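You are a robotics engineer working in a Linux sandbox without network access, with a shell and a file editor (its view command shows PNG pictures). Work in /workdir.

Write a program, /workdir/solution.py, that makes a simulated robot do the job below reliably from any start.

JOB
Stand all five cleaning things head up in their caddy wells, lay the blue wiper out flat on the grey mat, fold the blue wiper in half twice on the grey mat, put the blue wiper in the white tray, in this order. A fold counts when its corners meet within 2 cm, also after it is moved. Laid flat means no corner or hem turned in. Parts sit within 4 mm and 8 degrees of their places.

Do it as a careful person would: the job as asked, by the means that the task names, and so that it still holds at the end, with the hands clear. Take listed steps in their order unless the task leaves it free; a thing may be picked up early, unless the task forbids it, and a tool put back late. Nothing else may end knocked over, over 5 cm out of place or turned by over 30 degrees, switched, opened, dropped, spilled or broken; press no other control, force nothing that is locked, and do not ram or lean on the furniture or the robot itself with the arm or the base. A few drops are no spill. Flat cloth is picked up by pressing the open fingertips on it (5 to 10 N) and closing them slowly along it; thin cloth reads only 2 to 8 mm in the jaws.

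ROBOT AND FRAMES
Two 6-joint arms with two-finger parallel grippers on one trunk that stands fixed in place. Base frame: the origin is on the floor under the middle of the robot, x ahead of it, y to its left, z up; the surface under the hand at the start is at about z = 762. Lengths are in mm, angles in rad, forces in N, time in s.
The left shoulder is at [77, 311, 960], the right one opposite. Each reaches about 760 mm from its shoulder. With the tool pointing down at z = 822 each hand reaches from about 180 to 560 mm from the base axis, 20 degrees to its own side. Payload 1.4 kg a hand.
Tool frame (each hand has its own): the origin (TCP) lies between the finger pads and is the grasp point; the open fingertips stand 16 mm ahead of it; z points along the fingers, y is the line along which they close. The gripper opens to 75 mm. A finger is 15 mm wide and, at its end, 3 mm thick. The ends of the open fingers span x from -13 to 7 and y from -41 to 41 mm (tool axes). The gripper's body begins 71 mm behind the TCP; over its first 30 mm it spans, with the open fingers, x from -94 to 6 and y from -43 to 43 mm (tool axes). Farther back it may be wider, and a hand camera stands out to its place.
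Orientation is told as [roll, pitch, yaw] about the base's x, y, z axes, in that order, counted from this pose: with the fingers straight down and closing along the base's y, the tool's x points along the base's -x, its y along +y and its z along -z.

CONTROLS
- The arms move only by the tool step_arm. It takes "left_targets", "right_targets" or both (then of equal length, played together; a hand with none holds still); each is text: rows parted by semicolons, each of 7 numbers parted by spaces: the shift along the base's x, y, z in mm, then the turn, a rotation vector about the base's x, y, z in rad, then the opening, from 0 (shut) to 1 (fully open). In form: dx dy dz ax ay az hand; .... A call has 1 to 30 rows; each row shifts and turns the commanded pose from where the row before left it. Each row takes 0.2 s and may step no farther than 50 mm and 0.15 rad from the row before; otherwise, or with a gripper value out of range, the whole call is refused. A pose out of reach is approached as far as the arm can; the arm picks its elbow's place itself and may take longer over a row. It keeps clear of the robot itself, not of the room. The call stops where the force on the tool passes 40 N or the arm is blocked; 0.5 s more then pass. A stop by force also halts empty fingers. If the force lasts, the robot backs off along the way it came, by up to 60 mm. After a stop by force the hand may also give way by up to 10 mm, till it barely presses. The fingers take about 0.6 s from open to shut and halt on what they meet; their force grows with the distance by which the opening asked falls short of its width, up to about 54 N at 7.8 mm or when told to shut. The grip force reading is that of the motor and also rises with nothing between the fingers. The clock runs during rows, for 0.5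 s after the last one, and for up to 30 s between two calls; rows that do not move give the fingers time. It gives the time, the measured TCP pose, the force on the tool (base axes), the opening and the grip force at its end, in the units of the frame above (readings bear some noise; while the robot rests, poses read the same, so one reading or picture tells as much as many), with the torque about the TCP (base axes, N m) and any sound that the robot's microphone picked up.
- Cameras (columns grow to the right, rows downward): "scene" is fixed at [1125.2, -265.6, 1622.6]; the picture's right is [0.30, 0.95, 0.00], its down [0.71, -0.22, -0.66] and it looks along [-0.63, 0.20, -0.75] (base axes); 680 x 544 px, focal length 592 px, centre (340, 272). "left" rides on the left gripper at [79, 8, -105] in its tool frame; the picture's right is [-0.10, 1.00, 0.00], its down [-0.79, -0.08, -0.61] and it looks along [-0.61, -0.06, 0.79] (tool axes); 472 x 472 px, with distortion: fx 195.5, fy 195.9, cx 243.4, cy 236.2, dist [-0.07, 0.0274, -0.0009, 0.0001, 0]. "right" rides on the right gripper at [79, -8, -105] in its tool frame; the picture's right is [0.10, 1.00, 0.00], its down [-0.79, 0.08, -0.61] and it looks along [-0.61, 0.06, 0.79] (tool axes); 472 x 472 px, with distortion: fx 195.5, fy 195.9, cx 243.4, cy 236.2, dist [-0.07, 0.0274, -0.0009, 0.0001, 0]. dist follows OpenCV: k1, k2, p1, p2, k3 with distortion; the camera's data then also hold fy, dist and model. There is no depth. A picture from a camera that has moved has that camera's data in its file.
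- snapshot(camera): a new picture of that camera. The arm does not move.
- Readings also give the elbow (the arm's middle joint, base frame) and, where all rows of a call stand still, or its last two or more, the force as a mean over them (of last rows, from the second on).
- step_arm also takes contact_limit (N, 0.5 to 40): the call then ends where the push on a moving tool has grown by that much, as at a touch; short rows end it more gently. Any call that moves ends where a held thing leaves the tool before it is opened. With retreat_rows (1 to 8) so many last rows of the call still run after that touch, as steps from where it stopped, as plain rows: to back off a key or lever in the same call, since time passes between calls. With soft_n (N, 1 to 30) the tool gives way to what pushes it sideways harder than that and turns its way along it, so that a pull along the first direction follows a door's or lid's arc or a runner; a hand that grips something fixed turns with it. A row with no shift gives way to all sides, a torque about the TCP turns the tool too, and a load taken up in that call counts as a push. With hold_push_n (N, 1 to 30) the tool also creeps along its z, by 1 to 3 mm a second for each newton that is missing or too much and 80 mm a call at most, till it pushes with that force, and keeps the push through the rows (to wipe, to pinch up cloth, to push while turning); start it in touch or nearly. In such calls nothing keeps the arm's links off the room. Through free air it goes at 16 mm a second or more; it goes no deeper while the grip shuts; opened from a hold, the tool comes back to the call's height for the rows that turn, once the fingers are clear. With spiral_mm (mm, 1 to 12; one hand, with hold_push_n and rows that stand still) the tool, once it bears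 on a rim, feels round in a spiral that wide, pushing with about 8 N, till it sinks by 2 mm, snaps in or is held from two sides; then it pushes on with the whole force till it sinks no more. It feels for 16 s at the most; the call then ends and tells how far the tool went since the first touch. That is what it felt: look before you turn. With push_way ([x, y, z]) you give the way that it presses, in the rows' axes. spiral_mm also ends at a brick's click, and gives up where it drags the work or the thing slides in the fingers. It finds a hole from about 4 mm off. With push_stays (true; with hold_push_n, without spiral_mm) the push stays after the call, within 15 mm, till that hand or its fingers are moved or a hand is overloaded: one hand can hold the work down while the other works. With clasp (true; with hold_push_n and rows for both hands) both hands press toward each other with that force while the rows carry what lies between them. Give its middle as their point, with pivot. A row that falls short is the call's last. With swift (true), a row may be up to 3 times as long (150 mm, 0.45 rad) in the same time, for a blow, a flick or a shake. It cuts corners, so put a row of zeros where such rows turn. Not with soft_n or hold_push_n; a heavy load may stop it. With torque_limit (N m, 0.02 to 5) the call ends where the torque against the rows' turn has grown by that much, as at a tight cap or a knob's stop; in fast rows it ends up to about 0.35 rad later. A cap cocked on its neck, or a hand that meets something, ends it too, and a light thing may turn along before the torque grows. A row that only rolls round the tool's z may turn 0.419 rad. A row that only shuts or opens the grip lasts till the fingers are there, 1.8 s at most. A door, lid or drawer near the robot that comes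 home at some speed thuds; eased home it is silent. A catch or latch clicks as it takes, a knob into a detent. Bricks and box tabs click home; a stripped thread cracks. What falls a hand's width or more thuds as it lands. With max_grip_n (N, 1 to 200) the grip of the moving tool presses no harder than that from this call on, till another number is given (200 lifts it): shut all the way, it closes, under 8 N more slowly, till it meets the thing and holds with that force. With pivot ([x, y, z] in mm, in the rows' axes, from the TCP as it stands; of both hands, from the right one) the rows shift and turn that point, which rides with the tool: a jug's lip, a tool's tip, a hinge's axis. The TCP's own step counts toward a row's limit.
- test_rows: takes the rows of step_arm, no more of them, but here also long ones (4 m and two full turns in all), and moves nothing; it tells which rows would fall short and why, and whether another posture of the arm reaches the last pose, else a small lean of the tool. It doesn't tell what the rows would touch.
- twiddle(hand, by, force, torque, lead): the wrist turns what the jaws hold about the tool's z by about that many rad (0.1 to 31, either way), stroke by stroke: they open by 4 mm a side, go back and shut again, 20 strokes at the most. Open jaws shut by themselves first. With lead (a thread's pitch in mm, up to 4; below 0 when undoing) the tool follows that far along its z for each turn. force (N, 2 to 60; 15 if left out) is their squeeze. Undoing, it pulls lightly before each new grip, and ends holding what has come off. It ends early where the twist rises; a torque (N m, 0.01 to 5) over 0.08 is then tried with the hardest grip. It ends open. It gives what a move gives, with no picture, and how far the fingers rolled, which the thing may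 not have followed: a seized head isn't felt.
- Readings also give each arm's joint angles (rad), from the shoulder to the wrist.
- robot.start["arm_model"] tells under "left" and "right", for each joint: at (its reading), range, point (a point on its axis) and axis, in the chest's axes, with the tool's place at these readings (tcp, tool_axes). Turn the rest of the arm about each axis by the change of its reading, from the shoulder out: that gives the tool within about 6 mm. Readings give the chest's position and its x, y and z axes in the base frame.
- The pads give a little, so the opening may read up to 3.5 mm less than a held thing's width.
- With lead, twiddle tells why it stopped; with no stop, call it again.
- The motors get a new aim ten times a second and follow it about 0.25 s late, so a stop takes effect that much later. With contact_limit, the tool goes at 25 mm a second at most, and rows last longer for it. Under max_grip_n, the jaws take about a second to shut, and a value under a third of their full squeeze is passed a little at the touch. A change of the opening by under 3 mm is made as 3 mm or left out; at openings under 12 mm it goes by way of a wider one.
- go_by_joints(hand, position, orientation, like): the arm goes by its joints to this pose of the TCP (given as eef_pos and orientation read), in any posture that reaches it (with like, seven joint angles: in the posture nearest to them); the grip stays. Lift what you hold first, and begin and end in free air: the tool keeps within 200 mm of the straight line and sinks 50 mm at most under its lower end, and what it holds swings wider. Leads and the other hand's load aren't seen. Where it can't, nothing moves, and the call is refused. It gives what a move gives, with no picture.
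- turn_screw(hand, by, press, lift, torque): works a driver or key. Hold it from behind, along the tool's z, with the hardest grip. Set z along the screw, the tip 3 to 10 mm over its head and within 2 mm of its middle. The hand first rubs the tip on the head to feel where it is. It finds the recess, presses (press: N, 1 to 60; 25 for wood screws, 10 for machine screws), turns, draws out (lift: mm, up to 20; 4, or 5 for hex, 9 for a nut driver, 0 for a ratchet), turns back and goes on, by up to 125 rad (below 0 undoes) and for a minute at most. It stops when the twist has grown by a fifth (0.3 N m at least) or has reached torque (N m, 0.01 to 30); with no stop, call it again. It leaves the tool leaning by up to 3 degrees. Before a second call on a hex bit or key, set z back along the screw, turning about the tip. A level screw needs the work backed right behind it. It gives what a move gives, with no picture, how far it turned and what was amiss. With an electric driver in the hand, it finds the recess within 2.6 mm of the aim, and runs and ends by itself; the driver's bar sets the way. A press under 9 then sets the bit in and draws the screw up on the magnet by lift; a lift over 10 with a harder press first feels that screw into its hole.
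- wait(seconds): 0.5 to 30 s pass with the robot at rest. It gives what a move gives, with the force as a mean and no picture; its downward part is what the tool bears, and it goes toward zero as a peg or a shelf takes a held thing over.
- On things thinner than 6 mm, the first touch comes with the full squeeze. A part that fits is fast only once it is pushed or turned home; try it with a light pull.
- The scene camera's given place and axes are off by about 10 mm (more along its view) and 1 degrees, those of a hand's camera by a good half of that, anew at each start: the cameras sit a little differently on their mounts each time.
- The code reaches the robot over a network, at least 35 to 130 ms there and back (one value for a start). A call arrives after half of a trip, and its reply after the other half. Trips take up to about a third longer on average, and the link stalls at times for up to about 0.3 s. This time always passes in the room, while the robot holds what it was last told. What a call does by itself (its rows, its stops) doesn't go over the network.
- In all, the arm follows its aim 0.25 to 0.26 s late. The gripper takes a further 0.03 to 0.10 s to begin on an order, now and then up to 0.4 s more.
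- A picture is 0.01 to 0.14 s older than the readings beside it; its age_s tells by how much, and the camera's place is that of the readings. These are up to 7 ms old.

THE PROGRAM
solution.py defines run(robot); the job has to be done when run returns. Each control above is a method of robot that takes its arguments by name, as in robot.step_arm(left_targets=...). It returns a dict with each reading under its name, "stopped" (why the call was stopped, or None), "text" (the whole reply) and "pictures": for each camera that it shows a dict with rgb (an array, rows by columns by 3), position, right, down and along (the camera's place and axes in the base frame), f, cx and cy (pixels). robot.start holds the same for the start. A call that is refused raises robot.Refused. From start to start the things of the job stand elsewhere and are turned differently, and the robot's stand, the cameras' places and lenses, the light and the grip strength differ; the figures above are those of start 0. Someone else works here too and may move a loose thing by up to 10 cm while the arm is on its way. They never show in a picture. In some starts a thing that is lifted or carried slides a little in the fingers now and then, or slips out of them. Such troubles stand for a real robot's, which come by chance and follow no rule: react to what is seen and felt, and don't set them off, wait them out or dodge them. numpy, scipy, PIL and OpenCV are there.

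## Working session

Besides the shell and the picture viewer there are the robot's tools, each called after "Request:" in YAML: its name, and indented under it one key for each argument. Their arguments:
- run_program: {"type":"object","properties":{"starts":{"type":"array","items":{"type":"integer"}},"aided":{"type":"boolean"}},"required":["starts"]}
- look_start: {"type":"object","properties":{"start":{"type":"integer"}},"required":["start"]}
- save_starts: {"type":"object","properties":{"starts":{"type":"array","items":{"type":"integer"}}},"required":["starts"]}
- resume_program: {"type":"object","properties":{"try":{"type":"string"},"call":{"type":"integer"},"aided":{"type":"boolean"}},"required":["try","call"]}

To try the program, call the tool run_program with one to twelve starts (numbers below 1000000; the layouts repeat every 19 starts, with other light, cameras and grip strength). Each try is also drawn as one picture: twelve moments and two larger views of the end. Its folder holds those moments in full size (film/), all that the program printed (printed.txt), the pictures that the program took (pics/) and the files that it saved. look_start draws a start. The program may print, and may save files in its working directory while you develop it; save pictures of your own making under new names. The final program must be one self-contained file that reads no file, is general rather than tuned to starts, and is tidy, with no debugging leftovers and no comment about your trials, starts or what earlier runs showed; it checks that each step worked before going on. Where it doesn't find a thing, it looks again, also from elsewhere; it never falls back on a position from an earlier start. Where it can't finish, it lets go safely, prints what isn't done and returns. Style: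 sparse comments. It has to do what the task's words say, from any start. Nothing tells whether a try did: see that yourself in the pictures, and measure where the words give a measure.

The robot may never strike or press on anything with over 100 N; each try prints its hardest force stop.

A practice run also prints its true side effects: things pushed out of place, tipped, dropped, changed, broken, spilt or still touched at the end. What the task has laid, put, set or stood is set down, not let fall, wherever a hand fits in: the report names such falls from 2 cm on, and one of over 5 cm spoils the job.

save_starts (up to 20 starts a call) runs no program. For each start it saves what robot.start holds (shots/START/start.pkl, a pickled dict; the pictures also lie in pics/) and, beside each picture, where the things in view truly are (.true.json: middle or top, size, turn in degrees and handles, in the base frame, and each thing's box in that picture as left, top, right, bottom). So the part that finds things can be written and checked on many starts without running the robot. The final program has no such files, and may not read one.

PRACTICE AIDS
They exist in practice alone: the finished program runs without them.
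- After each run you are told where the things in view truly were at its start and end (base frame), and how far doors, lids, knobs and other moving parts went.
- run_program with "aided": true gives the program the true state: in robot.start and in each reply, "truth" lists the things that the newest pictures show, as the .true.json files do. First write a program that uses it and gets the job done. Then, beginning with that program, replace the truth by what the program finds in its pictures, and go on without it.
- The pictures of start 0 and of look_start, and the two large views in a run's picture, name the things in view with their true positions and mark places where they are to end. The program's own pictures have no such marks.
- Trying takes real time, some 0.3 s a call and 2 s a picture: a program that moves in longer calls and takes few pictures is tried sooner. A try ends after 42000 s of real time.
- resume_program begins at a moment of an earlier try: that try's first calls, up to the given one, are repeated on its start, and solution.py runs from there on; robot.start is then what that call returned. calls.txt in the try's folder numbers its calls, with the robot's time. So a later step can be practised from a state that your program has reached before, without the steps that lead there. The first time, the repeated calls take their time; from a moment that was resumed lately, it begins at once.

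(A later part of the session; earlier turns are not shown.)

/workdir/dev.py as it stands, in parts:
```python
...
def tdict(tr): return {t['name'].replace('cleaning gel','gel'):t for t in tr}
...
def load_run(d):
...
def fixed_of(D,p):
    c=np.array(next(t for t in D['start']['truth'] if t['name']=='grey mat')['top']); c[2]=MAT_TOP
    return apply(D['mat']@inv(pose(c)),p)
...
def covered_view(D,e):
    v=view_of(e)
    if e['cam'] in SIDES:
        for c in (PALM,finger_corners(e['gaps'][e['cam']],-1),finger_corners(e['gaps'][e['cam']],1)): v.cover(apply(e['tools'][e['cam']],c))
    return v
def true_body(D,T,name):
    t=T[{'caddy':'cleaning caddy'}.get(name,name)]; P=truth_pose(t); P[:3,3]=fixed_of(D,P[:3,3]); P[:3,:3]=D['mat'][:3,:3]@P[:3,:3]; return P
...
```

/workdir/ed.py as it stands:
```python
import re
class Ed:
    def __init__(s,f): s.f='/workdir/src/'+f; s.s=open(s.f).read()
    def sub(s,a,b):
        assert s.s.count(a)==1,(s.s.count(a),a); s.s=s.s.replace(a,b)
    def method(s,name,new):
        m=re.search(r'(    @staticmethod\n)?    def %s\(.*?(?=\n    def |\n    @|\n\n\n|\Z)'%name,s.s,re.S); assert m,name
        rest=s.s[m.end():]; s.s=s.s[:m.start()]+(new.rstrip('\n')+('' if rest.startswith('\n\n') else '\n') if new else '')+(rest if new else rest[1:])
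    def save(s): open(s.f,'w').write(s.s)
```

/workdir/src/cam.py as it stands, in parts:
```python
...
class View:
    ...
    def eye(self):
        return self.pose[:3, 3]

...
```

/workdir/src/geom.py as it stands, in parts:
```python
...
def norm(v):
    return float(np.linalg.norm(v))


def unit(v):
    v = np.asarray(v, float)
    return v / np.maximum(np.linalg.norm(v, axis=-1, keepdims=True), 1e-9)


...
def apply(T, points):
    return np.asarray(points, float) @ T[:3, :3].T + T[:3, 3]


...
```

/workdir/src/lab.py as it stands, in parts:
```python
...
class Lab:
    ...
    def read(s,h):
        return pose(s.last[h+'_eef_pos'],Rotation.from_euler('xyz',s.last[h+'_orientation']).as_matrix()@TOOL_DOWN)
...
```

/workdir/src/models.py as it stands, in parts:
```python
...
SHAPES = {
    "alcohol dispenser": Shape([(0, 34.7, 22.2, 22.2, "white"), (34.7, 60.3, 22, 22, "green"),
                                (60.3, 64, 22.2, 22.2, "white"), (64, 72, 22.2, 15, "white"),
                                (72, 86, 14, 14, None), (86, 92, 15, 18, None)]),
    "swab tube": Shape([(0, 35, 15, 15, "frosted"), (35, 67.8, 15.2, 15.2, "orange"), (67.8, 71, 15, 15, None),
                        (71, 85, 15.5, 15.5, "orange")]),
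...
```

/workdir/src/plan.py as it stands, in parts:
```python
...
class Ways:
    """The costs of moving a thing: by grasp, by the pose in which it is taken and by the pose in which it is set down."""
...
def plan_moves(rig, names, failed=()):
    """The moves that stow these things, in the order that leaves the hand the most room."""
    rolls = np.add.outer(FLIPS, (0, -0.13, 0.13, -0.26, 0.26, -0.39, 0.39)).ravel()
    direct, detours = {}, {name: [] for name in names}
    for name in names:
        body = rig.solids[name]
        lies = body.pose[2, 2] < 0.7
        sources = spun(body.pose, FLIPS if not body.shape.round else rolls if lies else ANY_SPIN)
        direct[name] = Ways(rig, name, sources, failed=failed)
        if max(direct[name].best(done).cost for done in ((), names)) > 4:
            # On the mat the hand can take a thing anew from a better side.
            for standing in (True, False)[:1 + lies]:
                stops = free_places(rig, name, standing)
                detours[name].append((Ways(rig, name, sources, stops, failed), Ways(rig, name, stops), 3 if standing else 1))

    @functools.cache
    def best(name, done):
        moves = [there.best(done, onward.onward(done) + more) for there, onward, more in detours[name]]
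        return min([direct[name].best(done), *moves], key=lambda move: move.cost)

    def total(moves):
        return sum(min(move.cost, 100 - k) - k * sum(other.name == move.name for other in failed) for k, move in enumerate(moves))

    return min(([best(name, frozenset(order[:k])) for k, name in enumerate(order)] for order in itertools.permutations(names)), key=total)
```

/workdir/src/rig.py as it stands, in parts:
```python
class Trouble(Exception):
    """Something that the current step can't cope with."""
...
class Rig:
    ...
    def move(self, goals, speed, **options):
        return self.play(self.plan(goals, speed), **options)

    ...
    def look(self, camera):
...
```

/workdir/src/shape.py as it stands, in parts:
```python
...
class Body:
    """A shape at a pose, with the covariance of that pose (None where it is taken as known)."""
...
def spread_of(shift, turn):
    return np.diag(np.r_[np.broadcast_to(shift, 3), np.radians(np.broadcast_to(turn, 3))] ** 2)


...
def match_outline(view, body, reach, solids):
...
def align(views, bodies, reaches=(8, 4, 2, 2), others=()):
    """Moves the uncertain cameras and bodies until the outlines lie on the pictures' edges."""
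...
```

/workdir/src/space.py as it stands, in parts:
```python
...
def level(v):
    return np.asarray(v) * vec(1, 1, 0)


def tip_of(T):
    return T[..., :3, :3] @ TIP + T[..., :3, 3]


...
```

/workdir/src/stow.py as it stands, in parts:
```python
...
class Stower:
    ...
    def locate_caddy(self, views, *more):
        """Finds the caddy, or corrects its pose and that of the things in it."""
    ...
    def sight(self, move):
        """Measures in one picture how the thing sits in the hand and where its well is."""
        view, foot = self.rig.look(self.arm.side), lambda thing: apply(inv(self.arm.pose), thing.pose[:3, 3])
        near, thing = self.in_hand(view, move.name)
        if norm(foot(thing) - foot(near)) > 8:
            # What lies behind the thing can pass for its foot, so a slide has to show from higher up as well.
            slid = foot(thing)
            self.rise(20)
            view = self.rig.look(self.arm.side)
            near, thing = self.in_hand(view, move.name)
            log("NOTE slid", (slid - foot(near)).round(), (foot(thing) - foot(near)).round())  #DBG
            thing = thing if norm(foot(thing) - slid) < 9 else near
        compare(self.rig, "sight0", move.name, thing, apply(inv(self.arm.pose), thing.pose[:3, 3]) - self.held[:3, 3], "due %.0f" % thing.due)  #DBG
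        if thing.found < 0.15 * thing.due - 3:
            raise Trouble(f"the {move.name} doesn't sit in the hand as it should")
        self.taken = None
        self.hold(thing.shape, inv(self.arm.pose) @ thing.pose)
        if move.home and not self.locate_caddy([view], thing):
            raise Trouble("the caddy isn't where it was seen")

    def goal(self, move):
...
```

View /workdir/v/a.png

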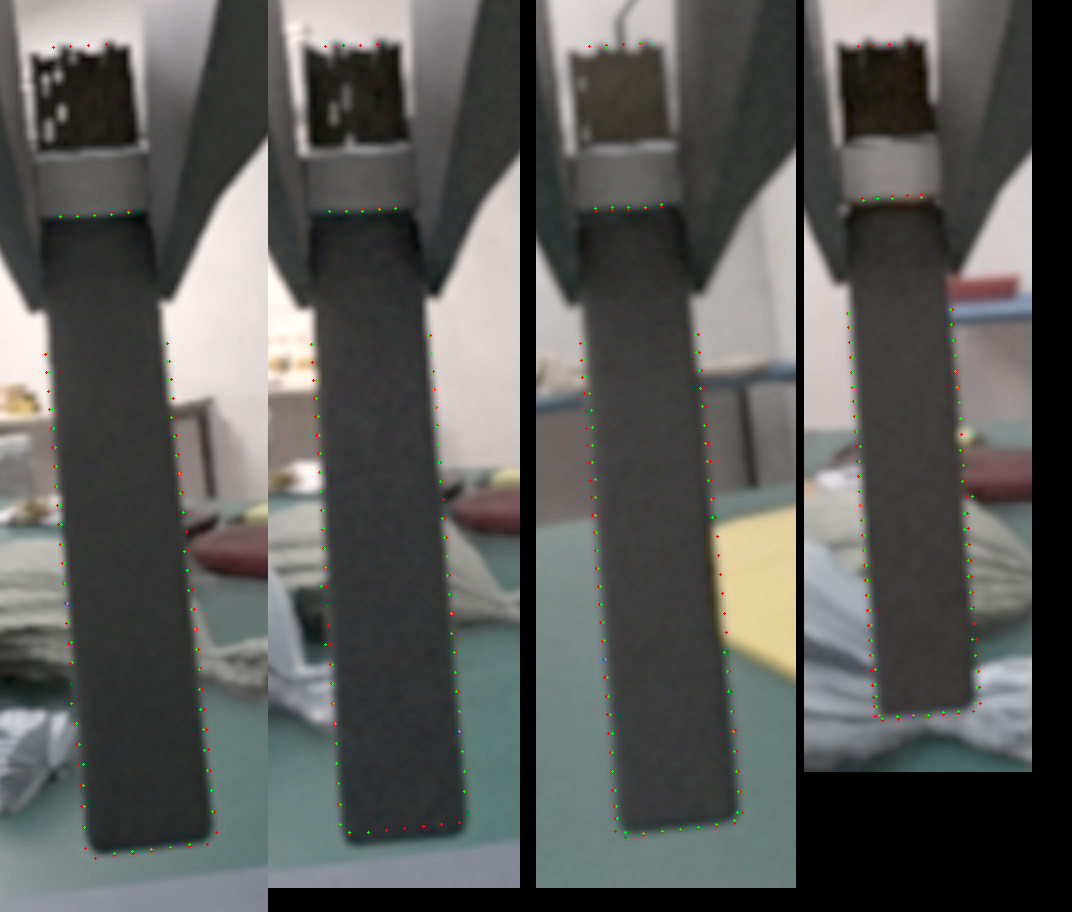

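```bash
cd /workdir && cat > t_29.py <<'E'
exec(open('dev.py').read())
rows=[]
for r in sorted(glob.glob('runs/138_*'))+sorted(glob.glob('runs/135_*'))+sorted(glob.glob('runs/127_*')):
  D=load_run(r)
  for e in D['log']:
    n='board brush'
    if e['cam']=='left' and e['tag']=='sight' and n in e.get('bodies',{}) and 'caddy' in e['bodies'] and e['bodies'][n][2,2]>0.9:
        tr=tdict(e['truth'] or [])
        if n not in tr or 'cleaning caddy' not in tr: continue
        v=covered_view(D,e); T=e['bodies'][n]; P=e['tools']['left']
        lever=np.kron(np.eye(2),P[:3,:3]); lever[:3,3:]=np.cross(P[:3,:3].T,T[:3,3]-tip_of(P)).T
        b=Body(SHAPES[n],T,lever@spread_of((1.2,.7,1.2),(.7,1.5,.7))@lever.T); align([v],[b],(5,3,2,2))
        c=fixed_of(D,np.array(tr[n]['centre'])); cc=e['bodies']['caddy'][:3,3]-true_body(D,tr,'caddy')[:3,3]
        if norm(cc)>12: continue
        s=unit(level(T[:3,3]-v.eye)); B=np.array([s,np.cross(Z,s),Z])
        rows.append(np.r_[B@(apply(T,64*Z)-c-cc),B@(apply(b.pose,64*Z)-c-cc),B@(b.pose-T)[:3,3]])
rows=np.array(rows); print(len(rows)); print(rows.mean(0)); print(rows.std(0))
E
python3 t_29.py
```

```text
82
[-0.45  0.17 -0.26 -0.46  0.15 -0.11 -0.01  0.01  0.15]
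[1.32 0.85 0.84 1.23 0.85 0.68 0.89 0.1  0.5 ]
```

```bash
cd /workdir && cat > /tmp/e.py <<'E'
from ed import Ed
e=Ed('stow.py')
e.sub('''        if move.home and not self.locate_caddy([view], thing):
            raise Trouble("the caddy isn't where it was seen")
''','''        if move.home:
            in_view = match_outline(view, self.solids["caddy"], 2, [thing])
            views = [view] if in_view and in_view[-1] > 45 else [view, self.rig.look("scene")]
            if not self.locate_caddy(views, thing):
                raise Trouble("the caddy isn't where it was seen")
''')
e.save()
e=Ed('plan.py')
e.sub("Ways(rig, name, stops), 3 if","Ways(rig, name, stops, failed=failed), 3 if")
e.save()
E
PYTHONPATH=. python3 /tmp/e.py
./tf.sh 2>&1 | tail -22; cat src/folds.py; cat src/main.py
```

```text
0 ok [455. -50.] [(0.2, (364.0), (21.0)), ['course 1.15 back 0 x -66 22']] ['.] 1 -38 0.85 0.95'] [1, 'two'] 3
1 ok [ 455. -100.] [(0.1, (350.0), (15.0)), ['course 1.15 back 0 x -65 23']] ['] -3 -38 0.85 0.65'] [9, 'tray'] 3
2 ok [405. -50.] [(0.2, (364.0), (21.0)), ['course 1.15 back 0 x -66 22']] ['.78] 4 -39 1.0 1.1'] [-3, 'two'] 3
3 ok [405.  50.] [(0.1, (350.0), (15.0)), ['course 1.15 back 50 x -64 2']] ['38] 0 -38 1.0 1.05'] [10, 'tray'] 3
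4 ok [505.  50.] [(0.1, (374.0), (15.0)), ['course 1.15 back 60 x -64 2']] ['8] -2 -39 0.85 0.9'] [8, 'tray'] 2
5 ok [505.   0.] [(0.1, (374.0), (15.0)), ['course 1.15 back 10 x -64 2']] ['.] 1 -38 0.85 0.95'] [8, 'tray'] 3
6 ok [405.   0.] [(0.1, (374.0), (25.0)), ['course 1.15 back 20 x -64 2']] ['7] -2 -38 1.0 1.05'] [1, 'two'] 2
7 ok [405. 100.] [(0.2, (390.0), (21.0)), ['course 1.15 back 120 x -64 ']] ['18] -8 -38 1.0 1.0'] [1, 'two'] 3
8 ok [455.  50.] [(0.1, (374.0), (15.0)), ['course 1.15 back 60 x -64 2']] ['19] 1 -39 1.0 1.05'] [3, 'two'] 3
9 ok [455. 100.] [(0.1, (374.0), (15.0)), ['course 1.15 back 120 x -64 ']] ['19] 1 -39 1.15 1.2'] [0, 'two'] 3
10 ok [455.   0.] [(0.1, (374.0), (25.0)), ['course 1.15 back 20 x -64 2']] ['] -1 -40 0.85 0.95'] [2, 'two'] 3
11 ok [405.   0.] [(0.1, (374.0), (15.0)), ['course 1.15 back 10 x -64 2']] ['6] -2 -38 0.85 0.9'] [1, 'two'] 3
12 ok [405.  50.] [(0.1, (350.0), (25.0)), ['course 1.15 back 60 x -64 2']] ['14] -5 -38 1.0 1.1'] [1, 'two'] 3
13 ok [505.   0.] [(0.1, (374.0), (15.0)), ['course 1.15 back 10 x -64 2']] ['91] 6 -39 0.85 0.9'] [8, 'tray'] 2
14 ok [405.  50.] [(0.1, (350.0), (25.0)), ['course 1.15 back 60 x -64 2']] ['19] 0 -39 1.15 1.2'] [1, 'two'] 3
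15 ok [455.  50.] [(0.1, (374.0), (15.0)), ['course 1.15 back 60 x -64 2']] ['1] 0 -40 0.85 0.95'] [8, 'tray'] 2
16 ok [ 505. -100.] [(0.1, (374.0), (15.0)), ['course 1.15 back 0 x -65 23']] ['.] 1 -38 0.85 0.75'] [7, 'tray'] 2
17 ok [405. -50.] [(0.1, (350.0), (25.0)), ['course 1.15 back 0 x -65 23']] ['] -5 -39 0.85 0.85'] [1, 'two'] 3
18 ok [ 455. -100.] [(0.1, (350.0), (15.0)), ['course 1.15 back 0 x -65 23']] ['.7] 4 -38 0.85 0.9'] [8, 'tray'] 3
def blade(tip, course, pitch, gap=0.0, flip=0.0):
    """The hand on its side, pointing along the course, with its lower fingertip at this point; then turned over about x."""
    T = at_tip(vec(*tip), rot(-flip * X) @ tool_pose((0, 0, 0), course - np.pi / 2, np.pi / 2 - pitch, course)[:3, :3])
    return shifted(T, gap / 2 * T[:3, 1])


def frame_at(point, left):
    return pose(point, rot((bearing(left) - np.pi / 2) * Z))


def top_falls_short(view, corners):
    """Whether a shadow on the packet shows the top layer's hem well inside the left edge, or its corner turned in."""
    frame = frame_at(corners[2], np.cross(Z, corners[2] - corners[3]))
    shade = lambda x, y: np.log(1 + view.sample(view.project(apply(frame, -x[..., None] * X - y[..., None] * Y))).sum(-1))
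    runs = np.linspace(12, 118, 40)
    lines = np.array([depth + slope * runs for depth in range(13, 45) for slope in np.linspace(-0.1, 0.1, 15) if depth + 147 * slope > 6])
    line = np.median((shade(runs, lines - 4) + shade(runs, lines + 3)) / 2 - shade(runs, lines), axis=1).max()
    corner = shade(*np.mgrid[3:32, 3:32])
    log("NOTE shadows %.3f %.2f" % (line, np.median(corner) - corner.min()))  #DBG
    return line > 0.03 or np.median(corner) - corner.min() > 0.45


class Folder(Wiper):
    """Folds the blue wiper and puts it away."""

    COURSES = (1.15, 1.3, 1.45, 1.57)

    def __init__(self, rig):
        super().__init__(rig)
        self.stage = 0

    @staticmethod
    def lying_down(tip):
        return [blade(tip + shift, *rest) for shift, *rest in ((8 * Z, 0.35, 0.6), (vec(4, 0, 6), 0.45, 0.55, 66))]

    @staticmethod
    def furrow(far_right, course):
        """The lower finger's way along under the strip's right end."""
        spots = (((-130, 20, 4), 0.8, 0.52), ((-129, 18, 3), course, 0.44), ((-63, 18, 3), course, 0.44), ((-60, 25, 4), course, 0.44))
        return [far_right @ blade(*spot, 66) for spot in spots]

    def fold_once(self):
        """Lays the wiper down doubled, with the crease toward the robot; the right hand's lower finger stays under it."""
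        rig, arm = self.rig, self.right
        corners = np.array([(x, y, 0) for x in (-15, 137) for y in (-149, 149)])
        places = itertools.product(self.COURSES[:3], (0.1, 0.2, 0), (15, 25, 5, -5, -20), (375, 350, 400))
        ends = ((course, pose((x, self.mat[1] + dy, MAT_TOP), rot(turn * Z))) for course, turn, dy, x in places)
        ends = [end for course, end in ends if self.on_mat(apply(end, corners), 10)
                and rig.allows({arm: end @ (self.lying_down(-128 * Y) + self.furrow(pose((140, -158, 0)), course))}, 4, gap=66)]
        self.lift_ridge(0.507)
        self.lay_doubled(self.sideways, SIDE / 2 - 14, ends)
        frame = frame_at(vec(*tip_of(arm.aim)[:2], MAT_TOP), self.left.tip - arm.tip)
        self.slip_off(self.left)
        rig.park(self.left)
        shut, opened = frame @ self.lying_down(0 * Y)
        rig.move({arm: shut}, 10)
        rig.play({arm: between(shut, opened, 8)}, {arm: np.linspace(0, 66 / 75, 9)[1:]})
        STATE["tag"] = "half"; rig.look("right")  #DBG
        sheet = self.glance(MAT_TOP + 2)
        expected = (np.abs(apply(inv(frame), sheet.GRID)[..., :2] - (62, 127)) < (SIDE / 4, SIDE / 2)).all(-1)
        sheet.blue[expected & ~sheet.shown] = 1
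        sheet.trace()
        size, _, blunt = sheet.misfit(SIDE, SIDE / 2)
        pairs(self, 1); log("NOTE misfit", round(size), round(_), blunt.round(), self.on_mat(), (arm.tip - self.mat * Y).round(), round(bearing(frame[:3, 0]), 2))  #DBG
        if size > 25 or blunt[1:].max() > 18 or not self.on_mat(margin=-12):
            raise Trouble("the first fold came out askew")

    def slide(self, poses, lag=0 * Z):
        """Feels for the mat with the lower finger and slides it along there."""
        rig, arm = self.rig, self.right
        self.holds[arm] = None
        for _ in range(4):
            rig.move({arm: shifted(arm.pushing(poses[0], -1.2 * Z), lag)}, 7)
            sunk = MAT_TOP + 3 + lag[2] - arm.tip[2]
            if sunk < 1.5:
                break
            lag = lag - min(sunk, 6) * Z
        if not rig.move({arm: [shifted(arm.pushing(T, -1.2 * Z), lag) for T in poses[1:]]}, 7):
            raise Trouble("the finger doesn't get under the blue wiper")
        STATE["tag"] = "under"; log("NOTE under", arm.tip - tip_of(poses[-1]), arm.force, lag)  #DBG

    def clamp(self, T):
        """Shuts the hand on what lies on its lower finger."""
        rig, arm = self.rig, self.right
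        shut = shifted(T, 15 * Z - arm.opening * 75 / 2 * T[:3, 1])
        shut = at_tip(tip_of(shut), shut[:3, :3] @ rot(0.05 * X))
        rig.play({arm: between(arm.aim, shut, 7)}, {arm: np.linspace(arm.opening, 0, 8)[1:]})
        rig.grip({arm: 0.0})
        STATE["tag"] = "shut"; rig.look("right"); log("NOTE clamp", arm.gap)  #DBG
        self.check_holds()

    def plough(self):
        """Slides the lower finger from the crease to beyond the middle of the strip's right end, and clamps it there."""
        rig, arm = self.rig, self.right
        _, far_right, far_left, _ = self.sheet.quad()
        frame = frame_at(far_right, far_left - far_right)
        course = max(self.COURSES, key=lambda course: min(5, rig.clearance({arm: self.furrow(frame, course)}, 66).min()))
        hem = lambda sheet: sheet.edge_point(apply(frame, 25 * Y), frame[:3, 0]) @ frame[:3, 0]
        poses, before = self.furrow(frame, course), hem(self.sheet)
        try:
            if pin := self.choose({self.left: easiest(self.left, apply(frame, vec(-70, 140, 3)))}):
                self.press(pin)
            self.slide(poses)
            rig.look("right")  #DBG
        finally:
            rig.park(self.left)
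        STATE["tag"] = "end"  #DBG
        pushed = np.clip(hem(self.glance(MAT_TOP + 2)) - before, 0, 30)
        log("NOTE pushed", bool(pin), round(hem(self.sheet) - before, 1))  #DBG
        self.clamp(poses[-1])
        return frame @ pose(pushed * vec(1, 0.45, 0)), course

    def trailing(self, left):
        """The frame of the two corners at the strip's trailing end, going by its crease."""
        sheet = self.glance(MAT_TOP + 2)
        sheet.clear((sheet.GRID - self.right.tip) @ left < 100)
        STATE["tag"] = "drawn"  #DBG
        sheet.refine(self.close_view(self.left, sheet.middle + 30 * left), sheet.middle + 30 * left, 160)
        self.rig.park(self.left)
        near_right, _, far_left, near_left = sheet.quad()
        frame = frame_at(near_left, near_left - near_right) @ pose(146 * X)
        pairs(self, "drawn"); LOG[-1]["frame"] = frame; log("NOTE trailing", apply(inv(frame), far_left).round(), sheet.misfit(SIDE, SIDE)[2].round())  #DBG
        seen = apply(inv(frame), far_left)
        if norm(seen) > 14 or np.linalg.norm(sheet.ring - far_left, axis=1).min() > 16:
            raise Trouble("the first fold came out askew")
        # Where even the outer corner falls short, the other one falls shorter.
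        return frame @ pose(np.clip(seen * (2, 0.7, 0), (-9, 0, 0), (0, 5, 0)))

    def fold_again(self):
        """Clamps the strip's right end, draws the strip within reach and turns the end over like a page."""
        rig, arm = self.rig, self.right
        frame, course = self.plough()
        x, depth, _ = apply(inv(frame), arm.tip)
        if x < -80:
            raise Trouble("the finger doesn't get under the blue wiper")
        turn = ((-252, 42, 0.6), (-219, 58, 1.2), (-174, 62, 1.55), (-124, 62, 1.55), (-66, 50, 1.3), (-3 - depth, 22, 1.1))
        arc = lambda frame: [frame @ blade((x, y, z), course, 0.47, 0, flip) for y, z, flip in turn]
        back = next((back for back in range(0, 170, 10) if arm.reaches(arc(frame @ pose((SIDE - 28 - back) * Y))[-3:], 0).all()), 170)
        log("NOTE course", course, "back", back, "x", round(x), round(depth)); LOG[-1]["clamp"] = (x, depth)  #DBG
        if back:
            self.carry({arm: [frame @ blade((x, y, 36), course, 0.47) for y in (25, 30 - back)]}, 14)
        frame = self.trailing(frame[:3, 1])
        self.carry({arm: arc(frame)}, 15)
        rig.settle({arm: arc(frame)[-1]}, 2, 2)
        STATE["tag"] = "arc"; rig.look("scene"); log("NOTE arc", apply(inv(frame), arm.tip))  #DBG
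        rig.play({arm: leaned(arm, between(arm.aim, shifted(arm.aim, 30 * frame[:3, 1] + 12 * Z), 5))}, {arm: np.linspace(0.15, 0.7, 5)})
        self.withdraw(arm)
        neat = self.folded()
        log("NOTE quad", apply(inv(frame), self.sheet.quad())[:, :2].round().astype(int).tolist())  #DBG
        if not (neat and self.on_mat(margin=-12)) or np.abs(apply(inv(frame), self.sheet.quad()[2]) - 1.5 * Y).max() > 11:
            raise Trouble("the second fold came out askew")

    def close_view(self, arm, point):
        rig, way = self.rig, bearing(point - arm.chain.base)
        poses = (tool_pose(point, way / 2, lean, way) @ pose((-30, 0, -distance)) for distance in (110, 160, 210) for lean in np.arange(0, 1.1, 0.05))
        goal = next((T for T in poses if rig.allows({arm: [T]}, 30 if self.holds else 15, gap=75)), None)
        if goal is None:
            return rig.look("scene")
        rig.travel(arm, goal, 1.0)
        rig.wait(0.5)
        return rig.learn(arm)

    def folded(self, z=MAT_TOP + 4):
        sheet = self.survey(z)
        STATE["tag"] = "packet"  #DBG
        view = self.close_view(self.right, sheet.middle)
        sheet.refine(view, sheet.middle, 150)
        size, stray, blunt = sheet.misfit(SIDE / 2, SIDE / 2)
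        pairs(self, 2); log("NOTE misfit", round(size), round(stray), blunt.round(), self.on_mat())  #DBG
        return size < 17 and stray < 14 and (blunt < (18, 18, 10.5, 18)).all() and not top_falls_short(view, sheet.quad() + (z + 1.5 - MAT_TOP) * Z)

    def scoop(self, wanted):
        """Clamps all four layers of the packet at its second crease, with the hand as near to this course as there is room."""
        rig, arm = self.rig, self.right
        near_right, far_right, far_left, near_left = self.sheet.quad()
        frame = frame_at((near_right + far_right) / 2, far_left + near_left - far_right - near_right)
        way = lambda course: [frame @ blade(((depth - 44) / np.tan(max(course, 1.15)), depth, 2), course, 0.39, 66) for depth in (-20, -10, 47)]
        courses = sorted((0.85, 1.0, *self.COURSES), key=lambda course: abs(course - wanted))
        course = next((course for course in courses if rig.allows({arm: way(course)}, 3, gap=66)), None)
        if course is None:
            raise Trouble("there is no room to take the folded wiper")
        rig.travel(arm, shifted(way(course)[0], 50 * Z), 66 / 75)
        self.slide(way(course), self.lower({arm: way(course)[0]})[arm])
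        rig.look("right")  #DBG
        self.clamp(way(course)[-1])
        return frame[:3, 1], course

    def put_away(self):
        """Trails the packet low, crease first, over the tray's rim and draws the finger out from under it."""
        rig, arm = self.rig, self.right
        rig.park()
        tray = locate_tray(rig)
        tray = pose(vec(*tray[:2, 3], TABLE + 4), rot(wrap(4 * bearing(tray[:3, 0])) / 4 * Z))
        held = lambda frame, spot, course, flip=0.5: frame @ blade(spot, course, 0, 0, flip)
        # The hand turns the packet so that its open edges trail, as far as the wrist allows.
        turned = lambda frame, spots, most: next((c for c in np.arange(most, 0.6, -0.05) if arm.reaches([held(frame, spot, c) for spot in spots]).all()), 0.6)
        final = turned(tray, ((0, 185, 30), (0, -50, 30)), 1.25)
        left, course = self.scoop(final - 0.05)
        start, gate, final = vec(*arm.tip[:2], MAT_TOP), apply(tray, 185 * Y), min(final, course + 0.1)
        spots = [start + share * level(gate - start) + 35 * Z for share in (0.3, 0.65)]
        self.carry({arm: [held(frame_at(start, left), (0, -15, 35), course),
                          *(held(np.eye(4), spot, turned(np.eye(4), [spot], course + bearing(start - gate) - np.pi / 2)) for spot in spots),
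                          held(tray, (0, 185, 40), final), held(tray, (0, 135, 42), final)]}, 16)
        STATE["tag"] = "gate"; rig.look("scene")  #DBG
        self.carry({arm: [held(tray, (0, 90, 42), final), held(tray, (0, 45, 38), final)]}, 16)
        ring = apply(inv(tray), self.glance(TABLE + 27).ring)
        tip = apply(inv(tray), arm.tip)
        x = np.clip(tip[0] - (ring[:, 0].min() + ring[:, 0].max()) / 2, -25, 25)
        y = np.clip(tip[1] - ring[:, 1].max() + max(72, np.ptp(ring[:, 1]) / 2), -62, 0)
        log("NOTE over rim", tip.round(), ring[:, :2].min(0), ring[:, :2].max(0), round(x), round(y), course, round(final, 2))  #DBG
        ways = ({arm: [held(tray, (x, y, 22), final, flip), held(tray, (x - 25, y - 55, 46), final, flip)]} for flip in (0.5, 0.65, 0.8, 0.95))
        down, out = self.first_allowed(ways, margin=6)[arm]
        self.carry({arm: down}, 14)
        STATE["tag"] = "down"; rig.look("scene")  #DBG
        rig.play({arm: leaned(arm, between(down, out, 8))}, {arm: 0.35})
        self.withdraw(arm)
        if not (self.folded(TABLE + 8) and self.in_tray()):
            raise Trouble("the blue wiper doesn't lie folded in the tray")

    def in_tray(self):
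        ring = apply(inv(self.rig.solids["tray"].pose), self.sheet.ring)[:, :2]
        log("NOTE in tray", ring.min(0), ring.max(0))  #DBG
        return np.abs(ring).max() < 118

    def finish(self):
        """Goes through the stages, and begins anew where the folds have come apart."""
        stages, setbacks, again = (self.spread, self.fold_once, self.fold_again, self.put_away), 0, False
        if self.stage == 2: self.glance(MAT_TOP + 2); self.holds[self.right] = None  #DBG
        elif self.stage == 3: self.folded()  #DBG
        elif self.stage: self.survey()  #DBG
        while self.stage < len(stages):
            checkpoint(self.rig, "stage%d" % self.stage, stage=self.stage, layered=self.layered)  #DBG
            try:
                stages[self.stage]()
                self.stage += 1
            except Trouble as trouble:  #DBG
                log("TROUBLE SETBACK", trouble, why())  #DBG
                """  #DBG
            except Trouble:
                """  #DBG
                self.let_go()
                setbacks += 1
                if setbacks > 10 or not self.stage:
                    raise
                worth_a_look, again = self.stage == 3 and not again, False
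                with suppress(Trouble):
                    again = worth_a_look and self.folded()
                if not again:
                    self.stage, self.layered, self.doubled = 0, self.stage > 1, self.stage == 1
                elif self.in_tray():
                    self.stage += 1
def prepare(rig):
    """Finds the mat and the tray, and measures both arms against the mat."""
    if not rig.find_mat():
        rig.park()
        if not rig.find_mat():
            raise Trouble("the grey mat isn't in sight")
    rig.park(rig.left)
    for arm in (rig.right, rig.left):
        rig.calibrate(arm)
        e = arm.error; log(arm.side, len(arm.sightings), len(arm.tips), np.degrees(e[:6]), e[6:9], np.degrees(e[9:12]), e[12:15], np.degrees(e[15:18]))  #DBG
        rig.park(arm)
    locate_tray(rig)
    checkpoint(rig, "cal")  #DBG


def work(rig, undone):
    """Does the job, striking each step off the list once the pictures show it done."""
    if not RESUME: prepare(rig)  #DBG
    if "stage" not in STATE.get("more", {}): left = Stower(rig).stow_all(); log("LEFT", left); seats(rig)  #DBG
    else: left = []  #DBG
    """  #DBG
    prepare(rig)
    left = Stower(rig).stow_all()
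    """  #DBG
    if left:
        raise Trouble("not in the caddy: " + ", ".join(left))
    del undone[0]
    folder = Folder(rig)
    folder.__dict__.update(STATE.get("more", {}))  #DBG
    try:
        folder.finish()
        while log("NOTE DONE") or rig.reply["t"] < CYCLE: folder.stage, folder.layered = 0, True; folder.finish()  #DBG
    finally:
        del undone[:folder.stage]


def run(robot):
    undone = ["standing the cleaning things in their wells", "laying the blue wiper out flat", "the first fold",
              "the second fold", "putting the blue wiper in the tray"]
    rig, STATE["more"] = restore(robot) if RESUME else (Rig(Spy(robot)), {})  #DBG
    """  #DBG
    rig = Rig(robot)
    """  #DBG
    try:
        work(rig, undone)
    except (Trouble, robot.Refused) as trouble:
        print(f"Stopped: {trouble}.")
        log("TROUBLE END", trouble, why())  #DBG
        with suppress(Trouble, robot.Refused):
            rig.park()
    except Late: log("TROUBLE LATE")  #DBG
    except Exception: import traceback; log(traceback.format_exc()[-700:]); print("EXCEPTION")  #DBG
    log("NOTE END", len(undone)); dump(rig)  #DBG
    print("Not done: " + "; ".join(undone) + "." if undone else "The job is done.")
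```

```bash
cd /workdir && sed -n 1,310p src/cloth.py
```

```text
SIDE, HOOK = 294.0, vec(440, -150, MAT_TOP + 480)
# The fingertips close along `out`; with a share of 1 only the finger on that side travels.
Pinch = namedtuple("Pinch", "point out width share force tilt", defaults=(0.0, 8.5, 0.0))


def upright(yaw):
    return tool_pose((0, 0, 0), yaw)


def yaw_of(T):
    return bearing(level(T[:3, 1])) - np.pi / 2


def easiest(arm, point, width=0, force=3):
    """The pinch that asks the least of the wrist."""
    return Pinch(point, np.cross(Z, unit(level(point - arm.chain.base))), width, 0.0, force)


class Wiper:
    """Handles the blue wiper and lays it out flat."""

    def __init__(self, rig):
        self.rig, self.left, self.right = rig, rig.left, rig.right
        self.mat = rig.mat.pose[:3, 3]
        self.sideways = dict.fromkeys((self.right, self.left), -np.pi / 2)
        self.sheet, self.holds, self.doubled, self.layered, self.way = None, {}, False, False, 0
        self.random, self.doubt, self.curl = np.random.default_rng(0), 0, 0

    def survey(self, z=MAT_TOP):
        self.rig.park()
        STATE["tag"] = "survey"  #DBG
        return self.glance(z)

    def glance(self, z):
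        self.sheet = Sheet(self.rig.look("scene"), [body for name, body in self.rig.solids.items() if name != "tray"], z)
        report(self)  #DBG
        return self.sheet

    def stances(self, arm, pinch, facing, spare=8):
        """Ways for this hand to make the pinch, best first: cost and the poses above, at and after it."""
        found = []
        yaws = bearing(pinch.out) + vec(-1, 1) * np.pi / 2
        for yaw in yaws if facing is None else yaws[np.cos(yaws - facing) > 0]:
            for lean in (0, 0.1, -0.1, 0.2, -0.2, 0.3, -0.3, 0.4, -0.4, 0.5, 0.6, 0.7):
                T = at_tip(pinch.point, rot(pinch.tilt * np.cross(Z, pinch.out)) @ tool_pose((0, 0, 0), yaw, lean, yaw)[:3, :3])
                poses = np.array([shifted(T, 65 * Z), T, shifted(T, -pinch.out * pinch.share * pinch.width / 2)])
                if (arm.reaches(poses, spare / 100).all() and arm.reaches(arm.pushing(T, -pinch.force * Z), (spare - 8) / 300)
                        and room(arm.balls(poses, pinch.width), self.rig.solids.values()).min() > spare):
                    found.append((abs(lean) + 0.1 * abs(arm.joints_for(T)[5]), poses))
        return sorted(found, key=lambda stance: stance[0])

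    def choose(self, pinches, yaws=None, spare=8):
        options = [[(cost, arm, poses) for cost, poses in self.stances(arm, pinch, (yaws or {}).get(arm), spare)] for arm, pinch in pinches.items()]
        holding = [arm.balls([arm.aim]) for arm in self.holds if arm not in pinches]
        for choice in sorted(itertools.product(*options), key=lambda choice: sum(option[0] for option in choice)):
            balls = [arm.balls(poses, 45) for _, arm, poses in choice] + holding
            if len(balls) == 1 or apart(*balls).min() > 2 * spare:
                return {arm: poses for _, arm, poses in choice}
        return None

    def approach(self, aim, arms, yaws):
        """Brings the hands over the places that aim(sheet) names, and corrects these by a look from there."""
        rig, wanted = self.rig, lambda: {arm: pinch for arm, pinch in aim(self.sheet).items() if arm in arms}
        for arm in rig.arms.values():
            if arm not in arms and arm not in self.holds:
                rig.park(arm)
        pinches = wanted()
        poses = self.choose(pinches, yaws) or self.choose(pinches, yaws, 3)
        for _ in range(3):
            if not poses:
                raise Trouble("the hands can't get at the blue wiper")
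            for arm, pinch in pinches.items():
                rig.travel(arm, poses[arm][0], pinch.width / 75)
            STATE["tag"] = "hover"  #DBG
            for arm, pinch in pinches.items():
                self.sheet.refine(rig.learn(arm), pinch.point)
            planned, pinches = pinches, wanted()
            log("refined", [pinches[arm].point - planned[arm].point for arm in pinches])  #DBG
            yaws = {arm: yaw_of(poses[arm][1]) for arm in poses}
            poses = self.choose(pinches, yaws) or self.choose(pinches, yaws, 3)
            if poses and all(norm(pinches[arm].point - planned[arm].point) < 25 for arm in pinches):
                return pinches, poses
        raise Trouble("the blue wiper isn't where it was seen")

    def bedded(self, pinch, attempt):
        """The pinch, tilted so that both fingers bear where the mat's edge runs between them, and varied with each attempt."""
        inner, outer = (int(self.on_mat([pinch.point + way * pinch.width / 2 * pinch.out])) for way in (-1, 1))
        tilt = (inner - outer) * (0.035 + 0.03 * attempt) or (0, 0.04, -0.04)[attempt]
        return pinch._replace(width=max(pinch.width, 34 + 8 * attempt), force=pinch.force + attempt, tilt=tilt)

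    def take(self, aim, yaws=None):
        arms = list(aim(self.sheet))
        for attempt in range(3):
            self.pinch(*self.approach(lambda sheet: {arm: self.bedded(pinch, attempt) for arm, pinch in aim(sheet).items()}, arms, yaws))
            arms = [arm for arm in arms if arm.gap < 0.5]
            if not arms:
                return
            for arm in arms:
                log("NOTE MISSED", arm.side, attempt, self.holds[arm][0].tilt)  #DBG
                del self.holds[arm]
        raise Trouble("the fingers don't get hold of the blue wiper")

    def lower(self, goals, height=12):
        """Comes down to just over the poses; gives how far each hand has to aim aside to get there."""
        above = {arm: shifted(goal, height * Z) for arm, goal in goals.items()}
        self.rig.move(above, 20)
        self.rig.settle(above, 2.0, 2)
        return {arm: level(tip_of(arm.aim) - tip_of(above[arm])) for arm in goals}

    def pinch(self, pinches, poses):
        """Presses the fingertips on the cloth and closes them along it, so that it rises between them."""
        rig, lags = self.rig, self.lower({arm: poses[arm][1] for arm in poses})
        # Rows without any shift would wait for the fingers.
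        pushes = {arm: [shifted(arm.pushing(T, -pinch.force * Z), lags[arm] - k % 2 * 0.2 * Z)
                        for k, T in enumerate([poses[arm][1], *between(*poses[arm][1:], 7)])] for arm, pinch in pinches.items()}
        rig.move({arm: [shifted(poses[arm][1], lags[arm]), pushes[arm][0]] for arm in poses}, 8)
        STATE["tag"] = "pressed"; [log("pressed", arm.side, arm.tip - pinches[arm].point, arm.force) for arm in poses]  #DBG
        for rows in (7, 4, 2):
            closing = {arm: np.linspace(arm.opening, 0, rows + 1)[1:] for arm in poses}
            if rig.play({arm: path[-rows:] for arm, path in pushes.items()}, closing):
                break
        self.holds.update({arm: (pinches[arm], poses[arm][2]) for arm in poses})
        rig.grip({arm: 0.0 for arm in poses}, 3 if any(arm.opening for arm in poses) else 1)
        rig.move({arm: shifted(poses[arm][2], 25 * Z) for arm in poses}, 12)
        STATE["tag"] = "lifted"; [(self.rig.look(arm.side), log("lifted", arm.side, "GAP", arm.gap)) for arm in poses]  #DBG

    def check_holds(self):
        if any(arm.gap < 0.5 for arm in self.holds):
            raise Trouble("the fingers don't hold the blue wiper")

    def route(self, goals, speed=20, about=None, starts=None):
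        return {arm: leaned(arm, path, about) for arm, path in self.rig.plan(goals, speed, starts).items()}

    def carry(self, goals, speed=20, about=None):
        paths = self.route(goals, speed, about)
        if not self.rig.allows(paths, -4):
            raise Trouble("there is no room to carry the blue wiper")
        for _ in range(3):
            finished = self.rig.play(paths)
            self.check_holds()
            if finished:
                return
            if max(norm(arm.force) for arm in paths) > 25:
                break
            done = sum(np.linalg.norm(tip_of(path) - arm.tip, axis=1) for arm, path in paths.items()).argmin()
            paths = {arm: path[done:] for arm, path in paths.items()}
        raise Trouble("the arms were stopped with the blue wiper")

    def first_allowed(self, options, about=None, margin=10):
        """The first of these lists of poses that the arms can follow."""
        for goals in options:
            starts = {arm: poses[0] for arm, poses in goals.items()}
            if all(self.rig.allows(self.route(goals, speed, about, starts), margin) for speed in (45, 18)):
                return goals
        raise Trouble("there is no room to lay the blue wiper down")

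    def unpinch(self):
        """Opens the fingers along the surface, which draws the pleat between them flat again."""
        rig, paths, openings = self.rig, {}, {}
        for arm in self.holds:
            pinch, taken = self.holds[arm]
            out = unit(level(arm.aim[:3, :3] @ taken[:3, :3].T @ pinch.out))
            down = shifted(arm.aim, (pinch.point[2] - tip_of(arm.aim)[2]) * Z)
            paths[arm] = [down] + [arm.pushing(shifted(down, out * pinch.share * pinch.width * k / 16), -4 * Z) for k in (0, 0, *range(9))]
            openings[arm] = np.r_[0, 0, 0, np.linspace(0, pinch.width / 75, 9)]
        if not rig.play(paths, openings) and max(arm.gap for arm in paths) < 15:
            rig.play(paths, openings)
        STATE["tag"] = "opened"; [rig.look(arm.side) for arm in paths]  #DBG
        self.withdraw(*paths)

    def withdraw(self, *arms):
        openings = {arm: np.maximum(arm.opening, (0, 0, 0.3, 0.6)) for arm in arms}
        self.rig.play({arm: leaned(arm, between(arm.aim, shifted(arm.aim, 60 * Z), 4)) for arm in arms}, openings)
        for arm in arms:
            del self.holds[arm]

    def trail_out(self, arm):
        def path(aside, ahead):
            spots = ((0, aside - 160, max(arm.tip[2] - MAT_TOP, 200)), (-20, aside - 70, 60), (-30, aside, 12))
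            return {arm: [arm.aim] + [at_tip(self.place(x + ahead, y * arm.sign) + z * Z, upright(0)) for x, y, z in spots]}

        options = (path(aside, ahead) for ahead in (0, 50) for aside in (130, 90, 40))
        self.carry(self.first_allowed(options, margin=-3), 18)

    def let_go(self):
        """Clears one hand away and leaves the wiper to the other, which lays it down over the mat."""
        rig = self.rig
        first, last = sorted(rig.arms.values(), key=lambda arm: (arm in self.holds, arm.gap > 0.5, -arm.sign))
        for arm in (first, last):
            if arm in self.holds:
                with suppress(Trouble):
                    if arm is last and arm.gap > 0.5 and arm.tip[2] > MAT_TOP + 40:
                        self.trail_out(arm)
                rig.grip({arm: 0.5}, 3)
                del self.holds[arm]
                with suppress(Trouble):
                    rig.play(self.route({arm: shifted(arm.aim, vec(0, 30 * arm.sign, 50))}, 15))
            with suppress(Trouble):
                rig.park(arm)

    def tighten(self, expected, about):
        """Moves the hands apart until the cloth between them is taut; gives their distance."""
        for _ in range(14):
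            way = unit(level(self.left.tip - self.right.tip))
            self.carry({arm: shifted(arm.aim, way * arm.sign * 8) for arm in self.holds}, about=about)
            span = norm(self.left.tip - self.right.tip)
            if norm(tip_of(self.left.aim) - tip_of(self.right.aim)) - span > (14 if span > expected else 26):
                break
        log("span %.0f" % span, self.left.force, self.right.force)  #DBG
        return span

    def along_edge(self, sheet, corner, turn):
        """A pinch on the edge, a little way counter-clockwise from a corner; a narrow, light one takes the top layer alone."""
        along = unit(sheet.ring[(corner.index + 45) % len(sheet.ring)] - corner.point)
        inward = np.cross(Z, along)
        point = sheet.edge_point(corner.point + 75 * along, -inward) + (16 + 18 * abs(turn)) * inward
        return Pinch(point, rot(turn * Z) @ -along, *((34, 0.0, 6.5) if self.layered else (54,)))

    def anywhere(self, arm):
        """A pinch on the part of the wiper that is nearest to this arm."""
        spots = sorted(0.6 * self.sheet.ring[::15] + 0.4 * self.sheet.middle, key=lambda spot: norm(spot - arm.chain.base))
        for spot in spots:
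            pinch = easiest(arm, spot, 40, 7)
            if self.choose({arm: pinch}):
                return {arm: pinch}
        raise Trouble(f"the {arm.side} hand can't get at the blue wiper")

    def hang_up(self):
        """Lifts the wiper high with the right hand, by its edge, so that no corner is crushed."""
        arm, side = self.right, Y + self.layered * X
        tips = sorted(self.sheet.corners, key=lambda corner: 25 * corner.angle - corner.point @ side + self.random.normal(0, self.doubt))
        # The broad sides of the fingers face away from the heap, or they would clamp its folds.
        facing = lambda pinch: {arm: bearing(np.cross(Z, pinch.out))}

        def handy(sheet, point, leeway):
            pinch = lambda turn: self.along_edge(sheet, sheet.corner_near(point), turn)
            able = lambda turn: all(self.choose({arm: pinch(turn + more)}, facing(pinch(turn))) for more in {-leeway, leeway})
            return next(map(pinch, filter(able, (0, -0.2, 0.2, -0.4, 0.4, -0.6, -0.8))), None)

        tip, first = next(((tip, pinch) for tip in tips if (pinch := handy(self.sheet, tip.point, 0.12))), (None, None))
        judge(self, "drag", tip.point if tip else self.sheet.middle)  #DBG
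        if tip:
            self.take(lambda sheet: {arm: handy(sheet, tip.point, 0) or first}, facing(first))
        else:
            nearest = self.anywhere(arm)
            self.take(lambda sheet: nearest)
        halfway = at_tip((arm.tip + HOOK) / 2 + 80 * Z, upright(wrap(yaw_of(arm.aim)) / 2))
        self.carry({arm: [shifted(arm.aim, 100 * Z), halfway, at_tip(HOOK, upright(-0.5))]}, 30)

    def hanging(self, view, centre):
        """The hanging wiper's picture, cast on an upright plane through this point; and that plane's level axis."""
        across = unit(np.cross(centre - view.eye, Z))
        heights, runs = np.arange(MAT_TOP + 40, HOOK[2] - 40, 2.0), np.arange(-130, 131, 2.0)
        grid = level(centre) + heights[:, None, None] * Z + runs[:, None] * across
        labels, count = ndimage.label(view.evidence(grid, "wiper")[0] > 0.5)
        if not count:
            raise Trouble("the hanging wiper isn't in sight")
        return grid[labels == 1 + np.bincount(labels.ravel())[1:].argmax()], across

    def lowest(self, views, guess):
        """Where the views' rays through the wiper's lowest point meet."""
        rays = []
        for view in views:
            points = self.hanging(view, guess)[0]
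            rays.append(unit(points[points[:, 2] < points[:, 2].min() + 5].mean(0) - view.eye))
        asides = [np.eye(3) - np.outer(ray, ray) for ray in rays]
        return np.linalg.solve(sum(asides) + 0.003 * np.eye(3), sum(aside @ view.eye for aside, view in zip(asides, views)) + 0.003 * guess)

    def section(self, views, point):
        """The middle, the length and the heading of the wiper's level section near this point."""
        axes, ends = [], []
        for view in views:
            points, across = self.hanging(view, point)
            runs = (points[np.abs(points[:, 2] - point[2]) < 4] - point) @ across
            if not len(runs):
                raise Trouble("the hanging wiper isn't in sight")
            axes.append(across[:2])
            ends.append((runs.min(), runs.max()))
        middle = np.linalg.lstsq(np.r_[axes, 0.2 * np.eye(2)], np.r_[np.mean(ends, 1), 0, 0], rcond=None)[0]
        widths = np.ptp(ends, axis=1)
        chords = [(length, way) for length in range(50, 101, 10) for way in np.arange(-2.7, 0.35, 0.1)]
        length, way = min(chords, key=lambda chord: norm(np.hypot(chord[0] * (axes @ heading(chord[1])[:2]), 22) - widths) + abs(chord[0] - 75) / 5)
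        log("NOTE section", widths.round(), middle.round(), length, round(way, 1))  #DBG
        return point + vec(*middle, 0), length, way

    def catch(self):
        """Takes the hanging wiper in the left hand, by its edge just above the lowest corner."""
        rig, arm, views, tip = self.rig, self.left, [], HOOK - 300 * Z
        facing = lambda point, way, back: at_tip(point - back * heading(way), tool_pose((0, 0, 0), way, 1.4, way)[:3, :3])
        STATE["tag"] = "air"  #DBG
        for way in (-1.7, -0.5, -1.1):
            rig.travel(arm, facing(vec(*tip[:2], min(tip[2] + 60, HOOK[2] - 190)), way, 125), 1.0)
            rig.wait(0.5)
            views.append(rig.look(arm.side))
            tip = self.lowest(views, tip)
        rig.look("scene"); log("NOTE tip", (tip - HOOK).round(), arm.side, (own_corners(rig) - tip).round().astype(int).tolist())  #DBG
        self.layered = HOOK[2] - tip[2] < 185
        if HOOK[2] - tip[2] < 236:
            raise Trouble("the blue wiper hangs folded")
        middle, length, way = self.section(views, tip + 48 * Z)
        edge = middle - (length / 2 - 20) * heading(way)
        way = np.clip(way, -1.7, -0.6)
        rig.travel(arm, facing(edge, way, 70))
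        rig.settle({arm: facing(edge, way, 70)}, 3, 1)
        rig.move({arm: shifted(arm.aim, 70 * heading(way))}, 14)
        rig.look(arm.side)  #DBG
        rig.grip({arm: 0.0}, 6)
        rig.look("scene"); log("NOTE caught", arm.gap, (own_corners(rig) - arm.tip).round().astype(int).tolist())  #DBG
        if arm.gap > 0.5:
            self.holds[arm] = None
```

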